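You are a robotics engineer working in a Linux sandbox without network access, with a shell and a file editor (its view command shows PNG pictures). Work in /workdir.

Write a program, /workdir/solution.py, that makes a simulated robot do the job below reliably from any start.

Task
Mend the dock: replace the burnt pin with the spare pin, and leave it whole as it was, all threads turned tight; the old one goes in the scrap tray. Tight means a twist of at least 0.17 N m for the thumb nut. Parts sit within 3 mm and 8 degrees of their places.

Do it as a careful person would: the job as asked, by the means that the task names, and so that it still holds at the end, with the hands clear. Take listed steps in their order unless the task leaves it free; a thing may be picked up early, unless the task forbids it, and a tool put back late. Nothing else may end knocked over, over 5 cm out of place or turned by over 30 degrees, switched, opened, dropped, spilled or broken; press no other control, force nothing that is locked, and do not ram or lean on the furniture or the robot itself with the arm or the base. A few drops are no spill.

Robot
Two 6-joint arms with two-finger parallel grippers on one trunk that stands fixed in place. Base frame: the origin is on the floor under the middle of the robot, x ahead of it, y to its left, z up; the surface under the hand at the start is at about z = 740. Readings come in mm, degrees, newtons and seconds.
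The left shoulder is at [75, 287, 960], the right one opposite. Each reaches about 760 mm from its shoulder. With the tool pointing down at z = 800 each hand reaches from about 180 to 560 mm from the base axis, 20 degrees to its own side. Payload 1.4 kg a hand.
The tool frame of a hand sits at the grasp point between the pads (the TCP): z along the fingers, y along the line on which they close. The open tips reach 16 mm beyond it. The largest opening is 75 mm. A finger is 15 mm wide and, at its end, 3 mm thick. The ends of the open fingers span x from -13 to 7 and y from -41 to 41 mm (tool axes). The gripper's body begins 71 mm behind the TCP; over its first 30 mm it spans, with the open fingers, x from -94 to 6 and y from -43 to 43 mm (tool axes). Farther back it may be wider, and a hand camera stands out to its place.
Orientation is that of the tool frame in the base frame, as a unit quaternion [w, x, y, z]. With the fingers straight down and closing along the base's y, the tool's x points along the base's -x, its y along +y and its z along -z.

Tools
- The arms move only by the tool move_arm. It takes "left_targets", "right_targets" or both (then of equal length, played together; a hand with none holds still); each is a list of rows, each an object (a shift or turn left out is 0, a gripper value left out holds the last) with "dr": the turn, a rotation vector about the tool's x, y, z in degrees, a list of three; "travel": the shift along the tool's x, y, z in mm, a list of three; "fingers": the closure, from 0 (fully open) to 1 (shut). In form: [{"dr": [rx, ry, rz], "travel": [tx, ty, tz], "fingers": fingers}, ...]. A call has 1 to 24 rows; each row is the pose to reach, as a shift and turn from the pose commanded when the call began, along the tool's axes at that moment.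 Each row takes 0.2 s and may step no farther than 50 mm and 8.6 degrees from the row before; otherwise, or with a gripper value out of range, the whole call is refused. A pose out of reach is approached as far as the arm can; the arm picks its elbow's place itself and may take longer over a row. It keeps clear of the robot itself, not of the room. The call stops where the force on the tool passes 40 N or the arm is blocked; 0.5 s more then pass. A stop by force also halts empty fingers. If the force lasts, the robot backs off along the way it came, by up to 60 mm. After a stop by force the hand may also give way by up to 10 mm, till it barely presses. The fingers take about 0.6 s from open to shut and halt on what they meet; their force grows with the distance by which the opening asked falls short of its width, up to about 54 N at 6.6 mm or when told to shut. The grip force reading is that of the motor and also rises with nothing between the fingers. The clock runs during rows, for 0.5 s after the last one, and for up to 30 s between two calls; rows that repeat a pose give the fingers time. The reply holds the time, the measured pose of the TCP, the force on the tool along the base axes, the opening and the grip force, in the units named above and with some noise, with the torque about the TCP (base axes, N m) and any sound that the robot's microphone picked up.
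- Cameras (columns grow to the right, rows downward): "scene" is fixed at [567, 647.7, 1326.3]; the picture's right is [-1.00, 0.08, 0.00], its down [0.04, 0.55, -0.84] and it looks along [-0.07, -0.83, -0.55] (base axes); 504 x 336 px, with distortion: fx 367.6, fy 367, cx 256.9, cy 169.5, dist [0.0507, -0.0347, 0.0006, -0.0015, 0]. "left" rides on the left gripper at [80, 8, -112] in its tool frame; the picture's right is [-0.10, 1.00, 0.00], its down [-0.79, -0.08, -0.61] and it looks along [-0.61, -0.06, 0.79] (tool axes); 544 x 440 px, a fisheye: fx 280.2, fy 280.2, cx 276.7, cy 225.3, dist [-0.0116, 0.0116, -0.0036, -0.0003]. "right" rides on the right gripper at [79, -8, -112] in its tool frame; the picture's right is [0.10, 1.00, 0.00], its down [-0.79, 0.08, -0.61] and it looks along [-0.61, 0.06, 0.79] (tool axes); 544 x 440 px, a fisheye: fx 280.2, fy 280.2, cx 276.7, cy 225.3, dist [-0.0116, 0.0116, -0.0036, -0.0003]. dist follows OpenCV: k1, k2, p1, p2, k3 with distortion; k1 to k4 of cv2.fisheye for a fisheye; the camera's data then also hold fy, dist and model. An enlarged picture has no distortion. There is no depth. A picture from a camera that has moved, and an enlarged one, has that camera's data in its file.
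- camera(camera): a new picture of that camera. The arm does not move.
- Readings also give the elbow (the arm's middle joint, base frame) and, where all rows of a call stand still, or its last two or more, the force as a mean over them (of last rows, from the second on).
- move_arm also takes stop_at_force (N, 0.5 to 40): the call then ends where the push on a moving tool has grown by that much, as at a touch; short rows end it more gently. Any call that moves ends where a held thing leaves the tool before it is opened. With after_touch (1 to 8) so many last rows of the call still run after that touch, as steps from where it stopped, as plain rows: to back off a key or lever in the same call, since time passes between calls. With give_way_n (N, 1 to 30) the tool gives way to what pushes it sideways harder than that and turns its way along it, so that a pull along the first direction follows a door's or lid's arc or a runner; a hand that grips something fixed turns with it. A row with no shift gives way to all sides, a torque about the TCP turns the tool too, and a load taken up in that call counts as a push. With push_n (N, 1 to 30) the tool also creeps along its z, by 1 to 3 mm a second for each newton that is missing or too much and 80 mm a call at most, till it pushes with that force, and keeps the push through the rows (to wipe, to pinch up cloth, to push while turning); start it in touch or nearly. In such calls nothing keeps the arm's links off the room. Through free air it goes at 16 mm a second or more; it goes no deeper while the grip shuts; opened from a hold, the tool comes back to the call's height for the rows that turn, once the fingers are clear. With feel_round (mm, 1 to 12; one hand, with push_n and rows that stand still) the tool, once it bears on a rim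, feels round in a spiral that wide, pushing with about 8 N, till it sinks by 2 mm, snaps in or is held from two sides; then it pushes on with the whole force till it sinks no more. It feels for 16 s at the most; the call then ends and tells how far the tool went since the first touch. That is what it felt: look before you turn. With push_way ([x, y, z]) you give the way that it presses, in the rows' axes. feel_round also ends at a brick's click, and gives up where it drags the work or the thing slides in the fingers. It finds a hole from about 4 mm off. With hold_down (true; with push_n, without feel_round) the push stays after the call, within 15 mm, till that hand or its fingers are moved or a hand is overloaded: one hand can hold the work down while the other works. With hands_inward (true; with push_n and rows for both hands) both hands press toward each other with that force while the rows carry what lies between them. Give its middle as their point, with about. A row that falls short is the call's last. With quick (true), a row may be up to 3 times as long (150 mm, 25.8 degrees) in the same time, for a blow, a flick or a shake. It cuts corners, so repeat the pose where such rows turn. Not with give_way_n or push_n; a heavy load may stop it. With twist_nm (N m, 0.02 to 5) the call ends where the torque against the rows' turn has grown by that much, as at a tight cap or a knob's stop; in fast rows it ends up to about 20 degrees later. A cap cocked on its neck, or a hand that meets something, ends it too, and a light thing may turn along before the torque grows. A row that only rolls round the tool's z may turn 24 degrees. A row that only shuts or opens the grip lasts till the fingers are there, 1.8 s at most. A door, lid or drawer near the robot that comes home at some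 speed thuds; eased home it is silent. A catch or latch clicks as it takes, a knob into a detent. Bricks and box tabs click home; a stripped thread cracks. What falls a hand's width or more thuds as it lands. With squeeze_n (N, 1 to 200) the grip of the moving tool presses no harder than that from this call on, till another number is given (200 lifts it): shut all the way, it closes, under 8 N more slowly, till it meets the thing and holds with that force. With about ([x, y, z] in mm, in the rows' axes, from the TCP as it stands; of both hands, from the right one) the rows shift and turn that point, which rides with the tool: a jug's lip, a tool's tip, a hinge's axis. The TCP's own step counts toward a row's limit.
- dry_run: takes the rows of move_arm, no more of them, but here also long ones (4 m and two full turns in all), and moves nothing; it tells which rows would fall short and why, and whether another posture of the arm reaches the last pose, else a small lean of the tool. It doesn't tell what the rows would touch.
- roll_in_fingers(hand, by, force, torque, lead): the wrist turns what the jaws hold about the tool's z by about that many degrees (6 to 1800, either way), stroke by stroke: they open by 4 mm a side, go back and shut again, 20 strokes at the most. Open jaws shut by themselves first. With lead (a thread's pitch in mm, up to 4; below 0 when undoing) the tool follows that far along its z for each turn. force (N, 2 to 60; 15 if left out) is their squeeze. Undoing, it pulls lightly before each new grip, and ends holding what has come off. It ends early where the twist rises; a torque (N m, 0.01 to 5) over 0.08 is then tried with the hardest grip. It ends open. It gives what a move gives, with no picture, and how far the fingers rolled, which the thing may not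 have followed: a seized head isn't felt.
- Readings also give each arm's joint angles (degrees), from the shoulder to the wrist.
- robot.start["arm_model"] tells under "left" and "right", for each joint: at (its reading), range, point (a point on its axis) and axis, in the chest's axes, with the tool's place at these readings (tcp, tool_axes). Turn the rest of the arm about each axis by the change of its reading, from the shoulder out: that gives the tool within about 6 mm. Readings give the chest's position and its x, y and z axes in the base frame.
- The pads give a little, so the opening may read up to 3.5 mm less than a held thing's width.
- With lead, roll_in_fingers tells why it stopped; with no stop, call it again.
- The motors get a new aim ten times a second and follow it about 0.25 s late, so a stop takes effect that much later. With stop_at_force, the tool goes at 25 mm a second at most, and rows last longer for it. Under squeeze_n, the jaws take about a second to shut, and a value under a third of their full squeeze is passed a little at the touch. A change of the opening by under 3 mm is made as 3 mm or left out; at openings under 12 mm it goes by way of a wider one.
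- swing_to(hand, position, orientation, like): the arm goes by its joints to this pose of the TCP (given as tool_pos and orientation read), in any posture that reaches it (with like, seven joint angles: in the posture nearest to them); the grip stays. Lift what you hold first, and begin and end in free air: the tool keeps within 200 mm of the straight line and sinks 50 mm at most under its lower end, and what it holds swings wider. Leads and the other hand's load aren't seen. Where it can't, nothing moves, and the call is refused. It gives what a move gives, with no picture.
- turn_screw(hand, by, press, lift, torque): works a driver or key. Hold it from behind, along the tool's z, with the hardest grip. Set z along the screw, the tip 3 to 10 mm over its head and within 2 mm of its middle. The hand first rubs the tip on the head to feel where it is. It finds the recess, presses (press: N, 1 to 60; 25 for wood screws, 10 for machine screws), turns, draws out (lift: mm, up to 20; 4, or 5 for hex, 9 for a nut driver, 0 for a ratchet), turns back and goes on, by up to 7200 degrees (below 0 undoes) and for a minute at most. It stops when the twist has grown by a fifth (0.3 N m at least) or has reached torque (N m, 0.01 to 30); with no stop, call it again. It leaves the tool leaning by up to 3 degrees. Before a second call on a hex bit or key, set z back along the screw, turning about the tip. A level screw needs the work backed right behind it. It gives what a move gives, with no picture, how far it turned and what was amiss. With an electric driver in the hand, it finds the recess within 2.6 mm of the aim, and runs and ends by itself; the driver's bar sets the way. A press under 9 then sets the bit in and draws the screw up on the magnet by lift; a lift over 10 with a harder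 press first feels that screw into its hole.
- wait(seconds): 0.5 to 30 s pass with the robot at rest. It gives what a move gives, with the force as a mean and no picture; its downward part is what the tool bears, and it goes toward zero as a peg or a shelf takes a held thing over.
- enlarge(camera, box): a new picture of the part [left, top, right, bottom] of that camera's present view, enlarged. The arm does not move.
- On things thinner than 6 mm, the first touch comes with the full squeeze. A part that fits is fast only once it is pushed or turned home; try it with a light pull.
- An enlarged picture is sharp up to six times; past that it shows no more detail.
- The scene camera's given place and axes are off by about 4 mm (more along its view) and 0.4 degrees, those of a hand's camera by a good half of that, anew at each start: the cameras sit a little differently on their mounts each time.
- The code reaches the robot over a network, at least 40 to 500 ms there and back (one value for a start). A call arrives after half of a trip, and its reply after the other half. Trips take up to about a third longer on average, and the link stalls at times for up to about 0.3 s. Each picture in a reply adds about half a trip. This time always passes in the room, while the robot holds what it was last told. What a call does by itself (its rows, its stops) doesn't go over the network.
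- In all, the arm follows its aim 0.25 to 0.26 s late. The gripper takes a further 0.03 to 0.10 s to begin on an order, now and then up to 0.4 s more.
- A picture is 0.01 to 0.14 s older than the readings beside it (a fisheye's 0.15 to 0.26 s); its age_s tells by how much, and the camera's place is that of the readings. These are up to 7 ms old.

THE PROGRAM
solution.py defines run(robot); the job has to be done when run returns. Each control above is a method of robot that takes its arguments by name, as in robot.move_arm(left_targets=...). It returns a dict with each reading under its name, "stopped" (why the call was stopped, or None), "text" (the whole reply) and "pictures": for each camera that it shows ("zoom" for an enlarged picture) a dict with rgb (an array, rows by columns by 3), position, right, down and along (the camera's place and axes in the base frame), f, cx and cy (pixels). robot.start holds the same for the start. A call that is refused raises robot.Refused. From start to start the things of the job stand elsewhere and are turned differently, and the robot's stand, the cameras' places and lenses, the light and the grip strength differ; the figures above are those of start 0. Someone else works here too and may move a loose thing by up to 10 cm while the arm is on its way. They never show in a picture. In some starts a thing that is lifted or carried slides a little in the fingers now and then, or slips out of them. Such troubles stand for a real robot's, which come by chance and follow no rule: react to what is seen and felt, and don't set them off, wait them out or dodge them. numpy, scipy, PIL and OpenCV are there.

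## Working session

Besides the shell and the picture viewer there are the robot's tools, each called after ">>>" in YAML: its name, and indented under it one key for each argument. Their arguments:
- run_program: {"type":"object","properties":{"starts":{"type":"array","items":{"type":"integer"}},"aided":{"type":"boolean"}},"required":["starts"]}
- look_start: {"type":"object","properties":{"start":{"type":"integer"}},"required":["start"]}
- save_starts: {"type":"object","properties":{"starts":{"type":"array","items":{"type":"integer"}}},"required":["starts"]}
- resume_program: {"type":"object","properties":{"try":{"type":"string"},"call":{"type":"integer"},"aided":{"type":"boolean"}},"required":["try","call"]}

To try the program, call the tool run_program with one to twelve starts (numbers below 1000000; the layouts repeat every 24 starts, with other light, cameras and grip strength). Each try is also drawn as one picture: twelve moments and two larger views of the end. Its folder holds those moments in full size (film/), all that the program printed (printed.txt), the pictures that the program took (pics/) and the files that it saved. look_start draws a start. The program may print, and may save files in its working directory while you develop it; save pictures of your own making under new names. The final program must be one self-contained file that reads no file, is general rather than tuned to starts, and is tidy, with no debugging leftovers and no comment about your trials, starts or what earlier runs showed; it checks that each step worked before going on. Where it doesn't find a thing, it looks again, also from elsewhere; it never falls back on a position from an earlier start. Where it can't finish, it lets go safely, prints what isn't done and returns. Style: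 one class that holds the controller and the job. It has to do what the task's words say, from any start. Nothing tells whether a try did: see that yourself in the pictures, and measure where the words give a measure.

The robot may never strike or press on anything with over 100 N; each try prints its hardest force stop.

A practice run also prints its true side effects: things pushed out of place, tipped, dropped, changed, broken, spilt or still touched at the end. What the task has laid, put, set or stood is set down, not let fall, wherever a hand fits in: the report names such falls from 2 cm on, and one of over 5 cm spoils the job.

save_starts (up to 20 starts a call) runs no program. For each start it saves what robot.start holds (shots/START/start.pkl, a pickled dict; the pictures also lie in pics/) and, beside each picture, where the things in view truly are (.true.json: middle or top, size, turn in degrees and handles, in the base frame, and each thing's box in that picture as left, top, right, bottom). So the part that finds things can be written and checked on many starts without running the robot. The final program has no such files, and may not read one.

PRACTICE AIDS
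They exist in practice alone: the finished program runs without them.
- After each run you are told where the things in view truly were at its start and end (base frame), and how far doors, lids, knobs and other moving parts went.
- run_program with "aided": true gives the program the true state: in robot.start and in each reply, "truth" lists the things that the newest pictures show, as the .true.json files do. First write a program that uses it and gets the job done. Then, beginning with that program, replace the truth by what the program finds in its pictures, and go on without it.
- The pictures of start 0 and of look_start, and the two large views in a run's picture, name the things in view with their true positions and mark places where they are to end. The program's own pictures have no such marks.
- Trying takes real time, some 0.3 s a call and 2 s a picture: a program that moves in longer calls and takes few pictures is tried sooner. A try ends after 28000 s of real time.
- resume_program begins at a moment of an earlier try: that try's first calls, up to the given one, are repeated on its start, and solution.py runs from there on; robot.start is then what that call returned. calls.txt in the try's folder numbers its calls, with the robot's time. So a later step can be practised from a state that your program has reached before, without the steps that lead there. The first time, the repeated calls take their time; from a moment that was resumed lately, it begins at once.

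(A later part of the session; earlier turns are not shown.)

View /tmp/a.png

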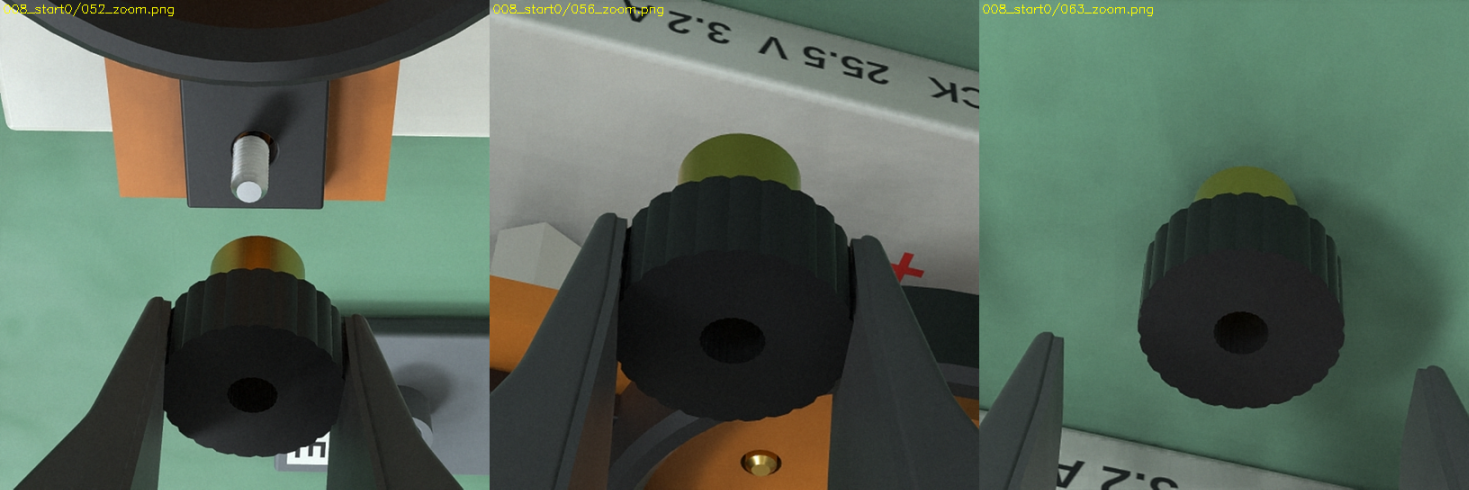

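```bash
cd /workdir && ls -la . dev runs && cat dev/geo.py
```

```text
.:
total 76
drwxr-xr-x  7 agent agent  4096 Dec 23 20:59 .
drwxr-xr-x 22 root  root   4096 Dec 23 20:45 ..
drwxr-xr-x  2 agent agent  4096 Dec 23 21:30 dev
-rw-r--r--  1 agent agent   789 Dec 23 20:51 mont.py
drwxr-xr-x  2 agent agent  4096 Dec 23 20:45 pics
drwxr-xr-x  9 agent agent  4096 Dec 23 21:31 runs
drwxr-xr-x 14 agent agent  4096 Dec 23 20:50 shots
-rw-r--r--  1 agent agent 37147 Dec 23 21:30 solution.py
drwxr-xr-x  3 agent agent  4096 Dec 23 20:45 start0

dev:
total 120
drwxr-xr-x 2 agent agent  4096 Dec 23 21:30 .
drwxr-xr-x 7 agent agent  4096 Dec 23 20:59 ..
-rw-r--r-- 1 agent agent  3260 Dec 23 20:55 base.py
-rwxr-xr-x 1 agent agent   337 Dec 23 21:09 build.sh
-rw-r--r-- 1 agent agent  2456 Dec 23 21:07 dims.py
-rw-r--r-- 1 agent agent  1728 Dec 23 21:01 dv.py
-rw-r--r-- 1 agent agent   608 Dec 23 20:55 e1.py
-rw-r--r-- 1 agent agent  1141 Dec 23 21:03 e2.py
-rw-r--r-- 1 agent agent   801 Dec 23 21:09 e3.py
-rw-r--r-- 1 agent agent  1499 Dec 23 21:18 e4.py
-rw-r--r-- 1 agent agent  3258 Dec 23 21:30 e5.py
-rw-r--r-- 1 agent agent 17423 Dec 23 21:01 geo.py
-rw-r--r-- 1 agent agent  1859 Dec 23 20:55 kin.py
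-rw-r--r-- 1 agent agent   394 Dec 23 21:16 ld.py
-rw-r--r-- 1 agent agent  7033 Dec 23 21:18 parts.py
-rw-r--r-- 1 agent agent   706 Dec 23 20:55 t1.py
-rw-r--r-- 1 agent agent   776 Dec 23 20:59 t2.py
-rw-r--r-- 1 agent agent  1019 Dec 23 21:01 t3.py
-rw-r--r-- 1 agent agent  1374 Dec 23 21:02 t4.py
-rw-r--r-- 1 agent agent  1783 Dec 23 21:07 t5.py
-rw-r--r-- 1 agent agent  1138 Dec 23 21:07 t6.py
-rw-r--r-- 1 agent agent  1676 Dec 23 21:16 t7.py
-rw-r--r-- 1 agent agent   822 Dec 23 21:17 t8.py
-rw-r--r-- 1 agent agent  4899 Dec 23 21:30 xc.py

runs:
total 36
drwxr-xr-x 9 agent agent 4096 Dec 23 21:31 .
drwxr-xr-x 7 agent agent 4096 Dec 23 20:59 ..
drwxr-xr-x 4 agent agent 4096 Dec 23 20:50 002_start0
drwxr-xr-x 4 agent agent 4096 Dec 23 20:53 003_start0
drwxr-xr-x 4 agent agent 4096 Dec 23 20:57 004_start0
drwxr-xr-x 4 agent agent 4096 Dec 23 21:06 005_start0
drwxr-xr-x 4 agent agent 4096 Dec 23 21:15 006_start0
drwxr-xr-x 4 agent agent 4096 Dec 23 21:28 007_start0
drwxr-xr-x 4 agent agent 4096 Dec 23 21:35 008_start0
import cv2
import numpy as np
from scipy.spatial import ConvexHull
from scipy.spatial.transform import Rotation

# ---------------------------------------------------------------- poses

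UP = np.array([0.0, 0.0, 1.0])
DOWN = np.diag([-1.0, 1.0, -1.0])
FAR = 1e6


def unit(v):
    v = np.asarray(v, float)
    return v / (np.linalg.norm(v, axis=-1, keepdims=True) + 1e-12)


def turn(vector):
    return Rotation.from_rotvec(np.array(vector, float), degrees=True).as_matrix()


def turn_of(matrix):
    return Rotation.from_matrix(np.array(matrix)).as_rotvec(degrees=True)


def pose(rotation=None, position=(0, 0, 0)):
    result = np.eye(4)
    if rotation is not None:
        result[:3, :3] = rotation
    result[:3, 3] = position
    return result


def shift(x=0.0, y=0.0, z=0.0):
    return pose(None, (x, y, z))


def flat(x, y, z, yaw=0.0):
    return pose(turn((0, 0, yaw)), (x, y, z))


def twist(six):
    return pose(turn(six[3:]), six[:3])


def twist_of(transform):
    return np.r_[transform[:3, 3], turn_of(transform[:3, :3])]


def inv(transform):
    return pose(transform[:3, :3].T, -transform[:3, :3].T @ transform[:3, 3])


def apply(transform, points):
    return np.asarray(points, float) @ transform[:3, :3].T + transform[:3, 3]


def aim(heading, lean=0.0):
    """Tool rotation: fingers down, their tips leaning towards the heading."""
    return turn((0, 0, heading)) @ turn((0, -lean, 0)) @ DOWN


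def bearing(vector):
    return float(np.degrees(np.arctan2(vector[1], vector[0])))


def wrap(angle, period=360.0):
    return (angle + period / 2) % period - period / 2


def tilt_of(transform):
    return float(np.degrees(np.arccos(np.clip(transform[2, 2], -1, 1))))


# ---------------------------------------------------------------- solids

MAT, PALE, ORANGE, DARK, RED, BRASS, OTHER = range(7)


class Hull:
    """A convex solid of one colour, given by its corners."""

    def __init__(self, corners, colour):
        self.colour = colour
        corners = np.array(corners, float)
        hull = ConvexHull(corners)
        self.planes = hull.equations[np.unique(hull.equations.round(4), axis=0, return_index=True)[1]]
        corners = corners[hull.vertices]
        on = np.abs(corners @ self.planes[:, :3].T + self.planes[:, 3]) < 1e-2
        self.lines = [(corners[i], corners[j]) for i in range(len(corners)) for j in range(i)
                      if (on[i] & on[j]).sum() >= 2]
        self.centre = corners.mean(0)
        self.radius = np.linalg.norm(corners - self.centre, axis=1).max()

    def hit(self, eye, rays):
        slope = rays @ self.planes[:, :3].T
        reach = -(self.planes[:, :3] @ eye + self.planes[:, 3]) / np.where(np.abs(slope) < 1e-12, 1e-12, slope)
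        enter = np.where(slope < 0, reach, -FAR).max(1)
        leave = np.where(slope >= 0, reach, FAR).min(1)
        return np.where((enter < leave) & (enter > 0), enter, FAR)

    def outline(self, eye, step):
        return line_samples(self.lines, step)


class Lathe:
    """A solid of revolution about an upright axis, given by its closed (radius, height) profile."""

    def __init__(self, profile, colour, at=(0.0, 0.0)):
        self.colour = colour
        self.profile = np.array(profile, float)
        self.at = np.array([at[0], at[1], 0.0])
        low, high = self.profile[:, 1].min(), self.profile[:, 1].max()
        self.centre = self.at + UP * (low + high) / 2
        self.radius = np.hypot(self.profile[:, 0].max(), (high - low) / 2)
        self.sides = [(a, b) for a, b in zip(self.profile, np.roll(self.profile, -1, 0)) if a[0] + b[0] > 0]

    def hit(self, eye, rays):
        eye = eye - self.at
        best = np.full(len(rays), FAR)
        across = rays[:, 0] ** 2 + rays[:, 1] ** 2
        along = rays[:, :2] @ eye[:2]
        rise = np.where(np.abs(rays[:, 2]) < 1e-9, 1e-9, rays[:, 2])
        for (r0, z0), (r1, z1) in self.sides:
            if abs(z1 - z0) < 1e-9:
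                reach = (z0 - eye[2]) / rise
                square = eye[:2] @ eye[:2] + reach * (2 * along + reach * across)
                good = (reach > 0) & (square >= min(r0, r1) ** 2) & (square <= max(r0, r1) ** 2)
                best = np.where(good & (reach < best), reach, best)
                continue
            slope = (r1 - r0) / (z1 - z0)
            base = r0 + slope * (eye[2] - z0)
            a = across - (slope * rise) ** 2
            a = np.where(np.abs(a) < 1e-12, 1e-12, a)
            b = along - base * slope * rise
            disc = b * b - a * (eye[:2] @ eye[:2] - base * base)
            for sign in (-1, 1):
                reach = (-b + sign * np.sqrt(np.maximum(disc, 0))) / a
                height = eye[2] + reach * rise
                good = (disc > 0) & (reach > 0) & (height >= min(z0, z1)) & (height <= max(z0, z1))
                best = np.where(good & (reach < best), reach, best)
        return best

    def outline(self, eye, step):
        eye = eye - self.at
        lines = []
        for (r0, z0), (r1, z1) in self.sides:
            if abs(z1 - z0) > 1e-9:
                cosine = (r0 + (r1 - r0) / (z1 - z0) * (eye[2] - z0)) / (np.hypot(eye[0], eye[1]) + 1e-9)
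                for sign in (-1, 1) if abs(cosine) < 1 else ():
                    angle = np.arctan2(eye[1], eye[0]) + sign * np.arccos(cosine)
                    out = np.array([np.cos(angle), np.sin(angle), 0.0])
                    lines.append((out * r0 + UP * z0, out * r1 + UP * z1))
        points, tangents = ([part] for part in line_samples(lines, step))
        for radius, height in self.profile[self.profile[:, 0] > 0]:
            angle = np.linspace(0, 2 * np.pi, max(8, int(2 * np.pi * radius / step)), endpoint=False)
            points.append(np.c_[radius * np.cos(angle), radius * np.sin(angle), np.full(len(angle), height)])
            tangents.append(np.c_[-np.sin(angle), np.cos(angle), np.zeros(len(angle))])
        return np.vstack(points) + self.at, np.vstack(tangents)


def line_samples(lines, step):
    points, tangents = [np.zeros((0, 3))], [np.zeros((0, 3))]
    for start, end in lines:
        count = int(np.linalg.norm(end - start) / step + 0.3)
        points.append(start + np.outer((np.arange(count) + 0.5) / max(count, 1), end - start))
        tangents.append(np.tile(unit(end - start), (count, 1)))
    return np.vstack(points), np.vstack(tangents)


def block(xs, ys, zs, colour, bevel=0.0):
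    corners = []
    for keep in range(3) if bevel else (0,):
        cut = [0.0 if axis == keep else bevel for axis in range(3)]
        spans = [(low + c, high - c) for (low, high), c in zip((xs, ys, zs), cut)]
        corners += [(x, y, z) for x in spans[0] for y in spans[1] for z in spans[2]]
    return Hull(corners, colour)


def cast(bodies, rays):
    """Distance and colour of what rays from the origin meet first; bodies are (solids, pose) pairs."""
    depth, colour = np.full(len(rays), FAR), np.full(len(rays), MAT)
    for solids, placed in bodies:
        eye, local = inv(placed)[:3, 3], rays @ placed[:3, :3]
        for solid in solids:
            offset = solid.centre - eye
            near = np.flatnonzero(offset @ offset - (local @ offset) ** 2 < solid.radius ** 2 + 1e-3)
            if len(near):
                reach = solid.hit(eye, local[near])
                closer = reach < depth[near]
                depth[near[closer]], colour[near[closer]] = reach[closer], solid.colour
    return depth, colour


# ---------------------------------------------------------------- pictures

def ramp(value, zero, one):
    return np.clip((value - zero) / (one - zero), 0, 1)


class Picture:
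    """A picture with its lens, and for each pixel how well it fits each of the colours."""

    def __init__(self, data, parent=None):
        self.rgb = np.asarray(data["rgb"]).astype(np.float32)
        self.height, self.width = self.rgb.shape[:2]
        self.model, self.dist = data.get("model"), data.get("dist")
        self.focal = np.array([data["f"], data.get("fy", data["f"])], float)
        self.centre = np.array([data["cx"], data["cy"]], float)
        axes = np.array([data["right"], data["down"], data["along"]], float).T
        self.given = pose(Rotation.from_matrix(axes).as_matrix(), data["position"])
        self.axes = parent.given[:3, :3].T @ self.given[:3, :3] if parent else np.eye(3)
        smooth = cv2.GaussianBlur(self.rgb, (0, 0), 0.7)
        logs = np.log(smooth + 8)
        warm, yellow, bright = logs[..., 0] - logs[..., 1], logs[..., 1] - logs[..., 2], smooth.mean(2)
        if parent:
            self.cast = parent.cast
        else:
            mat = (warm < -0.17) & (yellow > 0.05) & (bright > 45)
            self.cast = ((np.median(warm[mat]) + 0.30, np.median(yellow[mat]) - 0.14, np.median(bright[mat]))
                         if mat.sum() > 2000 else (0.0, 0.04, 100.0))
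        warm, yellow, bright = warm - self.cast[0], yellow - self.cast[1], bright / self.cast[2]
        green = ramp(warm, -0.12, -0.2)
        grey = (1 - green) * ramp(warm, 0.3, 0.18)
        self.colours = np.stack([
            green * ramp(bright, 0.2, 0.35),
            grey * ramp(bright, 0.55, 0.8),
            ramp(warm, 0.18, 0.32) * ramp(yellow, 0.25, 0.42) * ramp(bright, 0.25, 0.4),
            np.maximum(grey * ramp(bright, 0.85, 0.6), ramp(bright, 0.33, 0.25) * ramp(warm, 0.45, 0.3)),
            ramp(warm, 0.35, 0.6) * ramp(yellow, 0.42, 0.28),
            ramp(yellow, 0.2, 0.4) * ramp(warm, 0.7, 0.5),
            np.full(warm.shape, 0.5)]).astype(np.float32)

    def project(self, points):
        """Pixels of points given in the frame of the camera that took the picture (or its parent)."""
        x, y, z = np.moveaxis(np.asarray(points, float) @ self.axes, -1, 0)
        if self.model == "fisheye":
            out = np.hypot(x, y) + 1e-9
            angle = np.minimum(np.arctan2(out, z), 1.5)
            scale = angle * np.polyval([*self.dist[::-1], 1], angle ** 2) / out
            x, y = x * scale, y * scale
        else:
            x, y = x / np.maximum(z, 1e-3), y / np.maximum(z, 1e-3)
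            if self.model == "radial":
                k1, k2, p1, p2, k3 = self.dist
                square = np.minimum(x * x + y * y, 1.2)
                gain = np.polyval([k3, k2, k1, 1], square)
                x, y = (x * gain + 2 * p1 * x * y + p2 * (square + 2 * x * x),
                        y * gain + 2 * p2 * x * y + p1 * (square + 2 * y * y))
        return np.stack([x, y], -1) * self.focal + self.centre

    def rays(self, pixels):
        wanted = (np.asarray(pixels, float) - self.centre) / self.focal
        guess = wanted.copy()
        for _ in range(8):
            size = np.linalg.norm(guess, axis=-1, keepdims=True) + 1e-9
            if self.model == "fisheye":
                rays = np.concatenate([guess / size * np.sin(size), np.cos(size)], -1)
            else:
                rays = unit(np.concatenate([guess, np.ones_like(size)], -1))
            rays = rays @ self.axes.T
            guess = guess + wanted - (self.project(rays) - self.centre) / self.focal
        return rays

    def inside(self, pixels, margin=0):
        good = ((pixels >= margin) & (pixels <= np.array([self.width, self.height]) - 1 - margin)).all(-1)
        if self.model == "fisheye":
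            good &= np.linalg.norm(pixels - self.centre, axis=-1) < 1.07 * self.focal[0] - margin
        return good

    def fits(self, colour, pixels):
        column = np.clip(np.rint(pixels[..., 0]), 0, self.width - 1).astype(int)
        row = np.clip(np.rint(pixels[..., 1]), 0, self.height - 1).astype(int)
        return self.colours[colour, row, column]


# ---------------------------------------------------------------- fitting solids to pictures

class Edges:
    """The borders between two colours that some solids should show in a picture, as points on the solids."""

    def __init__(self, picture, solids, placed, others, spacing=5.0):
        self.picture = picture
        eye = inv(placed)[:3, 3]
        found = [solid.outline(eye, spacing * np.linalg.norm(solid.centre - eye) / picture.focal[0])
                 for solid in solids if solid.colour != OTHER]
        points, tangents = (np.vstack(part) for part in zip(*found))
        seen = apply(placed, points)
        keep = picture.inside(picture.project(seen), 6)
        points, tangents, seen = points[keep], tangents[keep], seen[keep]
        distance = np.linalg.norm(seen, axis=1)
        across = unit(np.cross(seen, tangents @ placed[:3, :3].T)) * distance[:, None] / picture.focal[0]
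        rays = unit(np.concatenate([seen + across * pixels for pixels in (-3.0, -0.05, 0.05, 3.0)]))
        depth, colour = (part.reshape(4, -1) for part in cast([(solids, placed)] + others, rays))
        keep = ((np.abs(depth[1:3].min(0) - distance) < 1.0 + 0.002 * distance) & (colour[1] != colour[2])
                & (colour[0] == colour[1]) & (colour[2] == colour[3]) & (colour != OTHER).all(0))
        self.points, self.across = points[keep], across[keep] @ placed[:3, :3]
        self.before, self.after = colour[1, keep], colour[2, keep]

    def pixels(self, placed):
        at = self.picture.project(apply(placed, self.points))
        return at, unit(self.picture.project(apply(placed, self.points + self.across)) - at)

    def score(self, placings, gap=2.5):
        """For each pose, the share of the edges that have their two colours on their two sides."""
        placings = np.asarray(placings)
        if not len(self.points):
            return np.zeros(len(placings))
        total = 1.0
        for side, colour in ((-gap, self.before), (gap, self.after)):
            seen = (self.points + side * self.across) @ placings[:, :3, :3].transpose(0, 2, 1)
            total = total * self.picture.fits(colour, self.picture.project(seen + placings[:, None, :3, 3]))
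        return total.mean(1)

    def measure(self, placed, reach):
        """How far across each edge the picture shows it (pixels), and how sure that is."""
        picture = self.picture
        at, normal = self.pixels(placed)
        steps = np.arange(-reach - 4, reach + 4.1, 0.5)
        line = at[:, None] + normal[:, None] * steps[None, :, None]
        before, after = picture.fits(self.before[:, None], line), picture.fits(self.after[:, None], line)
        along = normal[:, None, ::-1] * (1, -1)
        rgb = sum(cv2.remap(picture.rgb, (line + along * k).astype(np.float32), None, cv2.INTER_LINEAR,
                            borderMode=cv2.BORDER_REPLICATE) for k in (-1.2, 0, 1.2)) / 3
        size = len(steps) - 16
        match = (sum(before[:, k:k + size] for k in (2, 4)) * sum(after[:, k:k + size] for k in (12, 14))) / 4
        change = rgb[:, 12:12 + size] - rgb[:, 4:4 + size]
        slope = ((rgb[:, 9:9 + size] - rgb[:, 7:7 + size]) * unit(change)).sum(2)
        merit = match * np.sqrt(np.maximum(slope, 0)) * np.exp(-0.5 * (steps[8:-8] / (reach + 1)) ** 2)
        rows, best = np.arange(len(at)), merit.argmax(1)
        window = best[:, None] + np.arange(4, 14)
        rise = np.diff((rgb[rows[:, None], window - 1] * unit(change[rows, best])[:, None]).sum(2), axis=1)
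        rise = np.maximum(rise - 0.3 * rise.max(1, keepdims=True), 0) + 1e-6
        offset = steps[best + 8] + (rise * (np.arange(9) - 4.5)).sum(1) / rise.sum(1) * 0.5
        sure = ramp(match[rows, best], 0.15, 0.6) * ramp(slope[rows, best], 1.5, 6.0)
        return offset, sure * picture.inside(at + normal * offset[:, None], 4)

    def slopes(self, placed):
        at, normal = self.pixels(placed)
        moved = [self.picture.project(apply(placed @ twist(0.01 * row), self.points)) for row in np.eye(6)]
        return np.stack([((m - at) * normal).sum(1) * 100 for m in moved], 1)


class Fit:
    """The pose of some solids in the camera's frame, refined on pictures from a guess with a spread."""

    def __init__(self, pictures, solids, guess, spread, others=(), start=None, reaches=(10, 6, 3, 2)):
        self.pose = guess if start is None else start
        prior = np.diag(np.asarray(spread, float) ** -2) if np.ndim(spread) == 1 else spread
        self.share, self.count, self.information = 0.0, 0, prior
        for reach in reaches:
            self.edges = [Edges(picture, solids, self.pose, list(others)) for picture in pictures]
            self.edges = [edges for edges in self.edges if len(edges.points)]
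            if not self.edges:
                break
            offset, sure = np.hstack([edges.measure(self.pose, reach) for edges in self.edges])
            slopes = np.vstack([edges.slopes(self.pose) for edges in self.edges])
            away, step = twist_of(inv(guess) @ self.pose), np.zeros(6)
            for width in np.geomspace(reach + 1.0, max(0.7, reach / 5), 6):
                weight = sure / (1 + ((offset - slopes @ step) / width) ** 2) ** 2
                self.information = prior + (slopes.T * weight) @ slopes
                step = np.linalg.solve(self.information, (slopes.T * weight) @ offset - prior @ away)
            self.pose = self.pose @ twist(step)
            self.miss = offset - slopes @ step
            self.sure = sure
            agree = (np.abs(self.miss) < 1.2) & (sure > 0.3)
            self.share, self.count = float(agree.mean()), int(agree.sum())

    def doubt(self):
        """Spread of the result along and about the solids' own axes (mm, degrees)."""
        return np.sqrt(np.diag(np.linalg.inv(self.information)))
```

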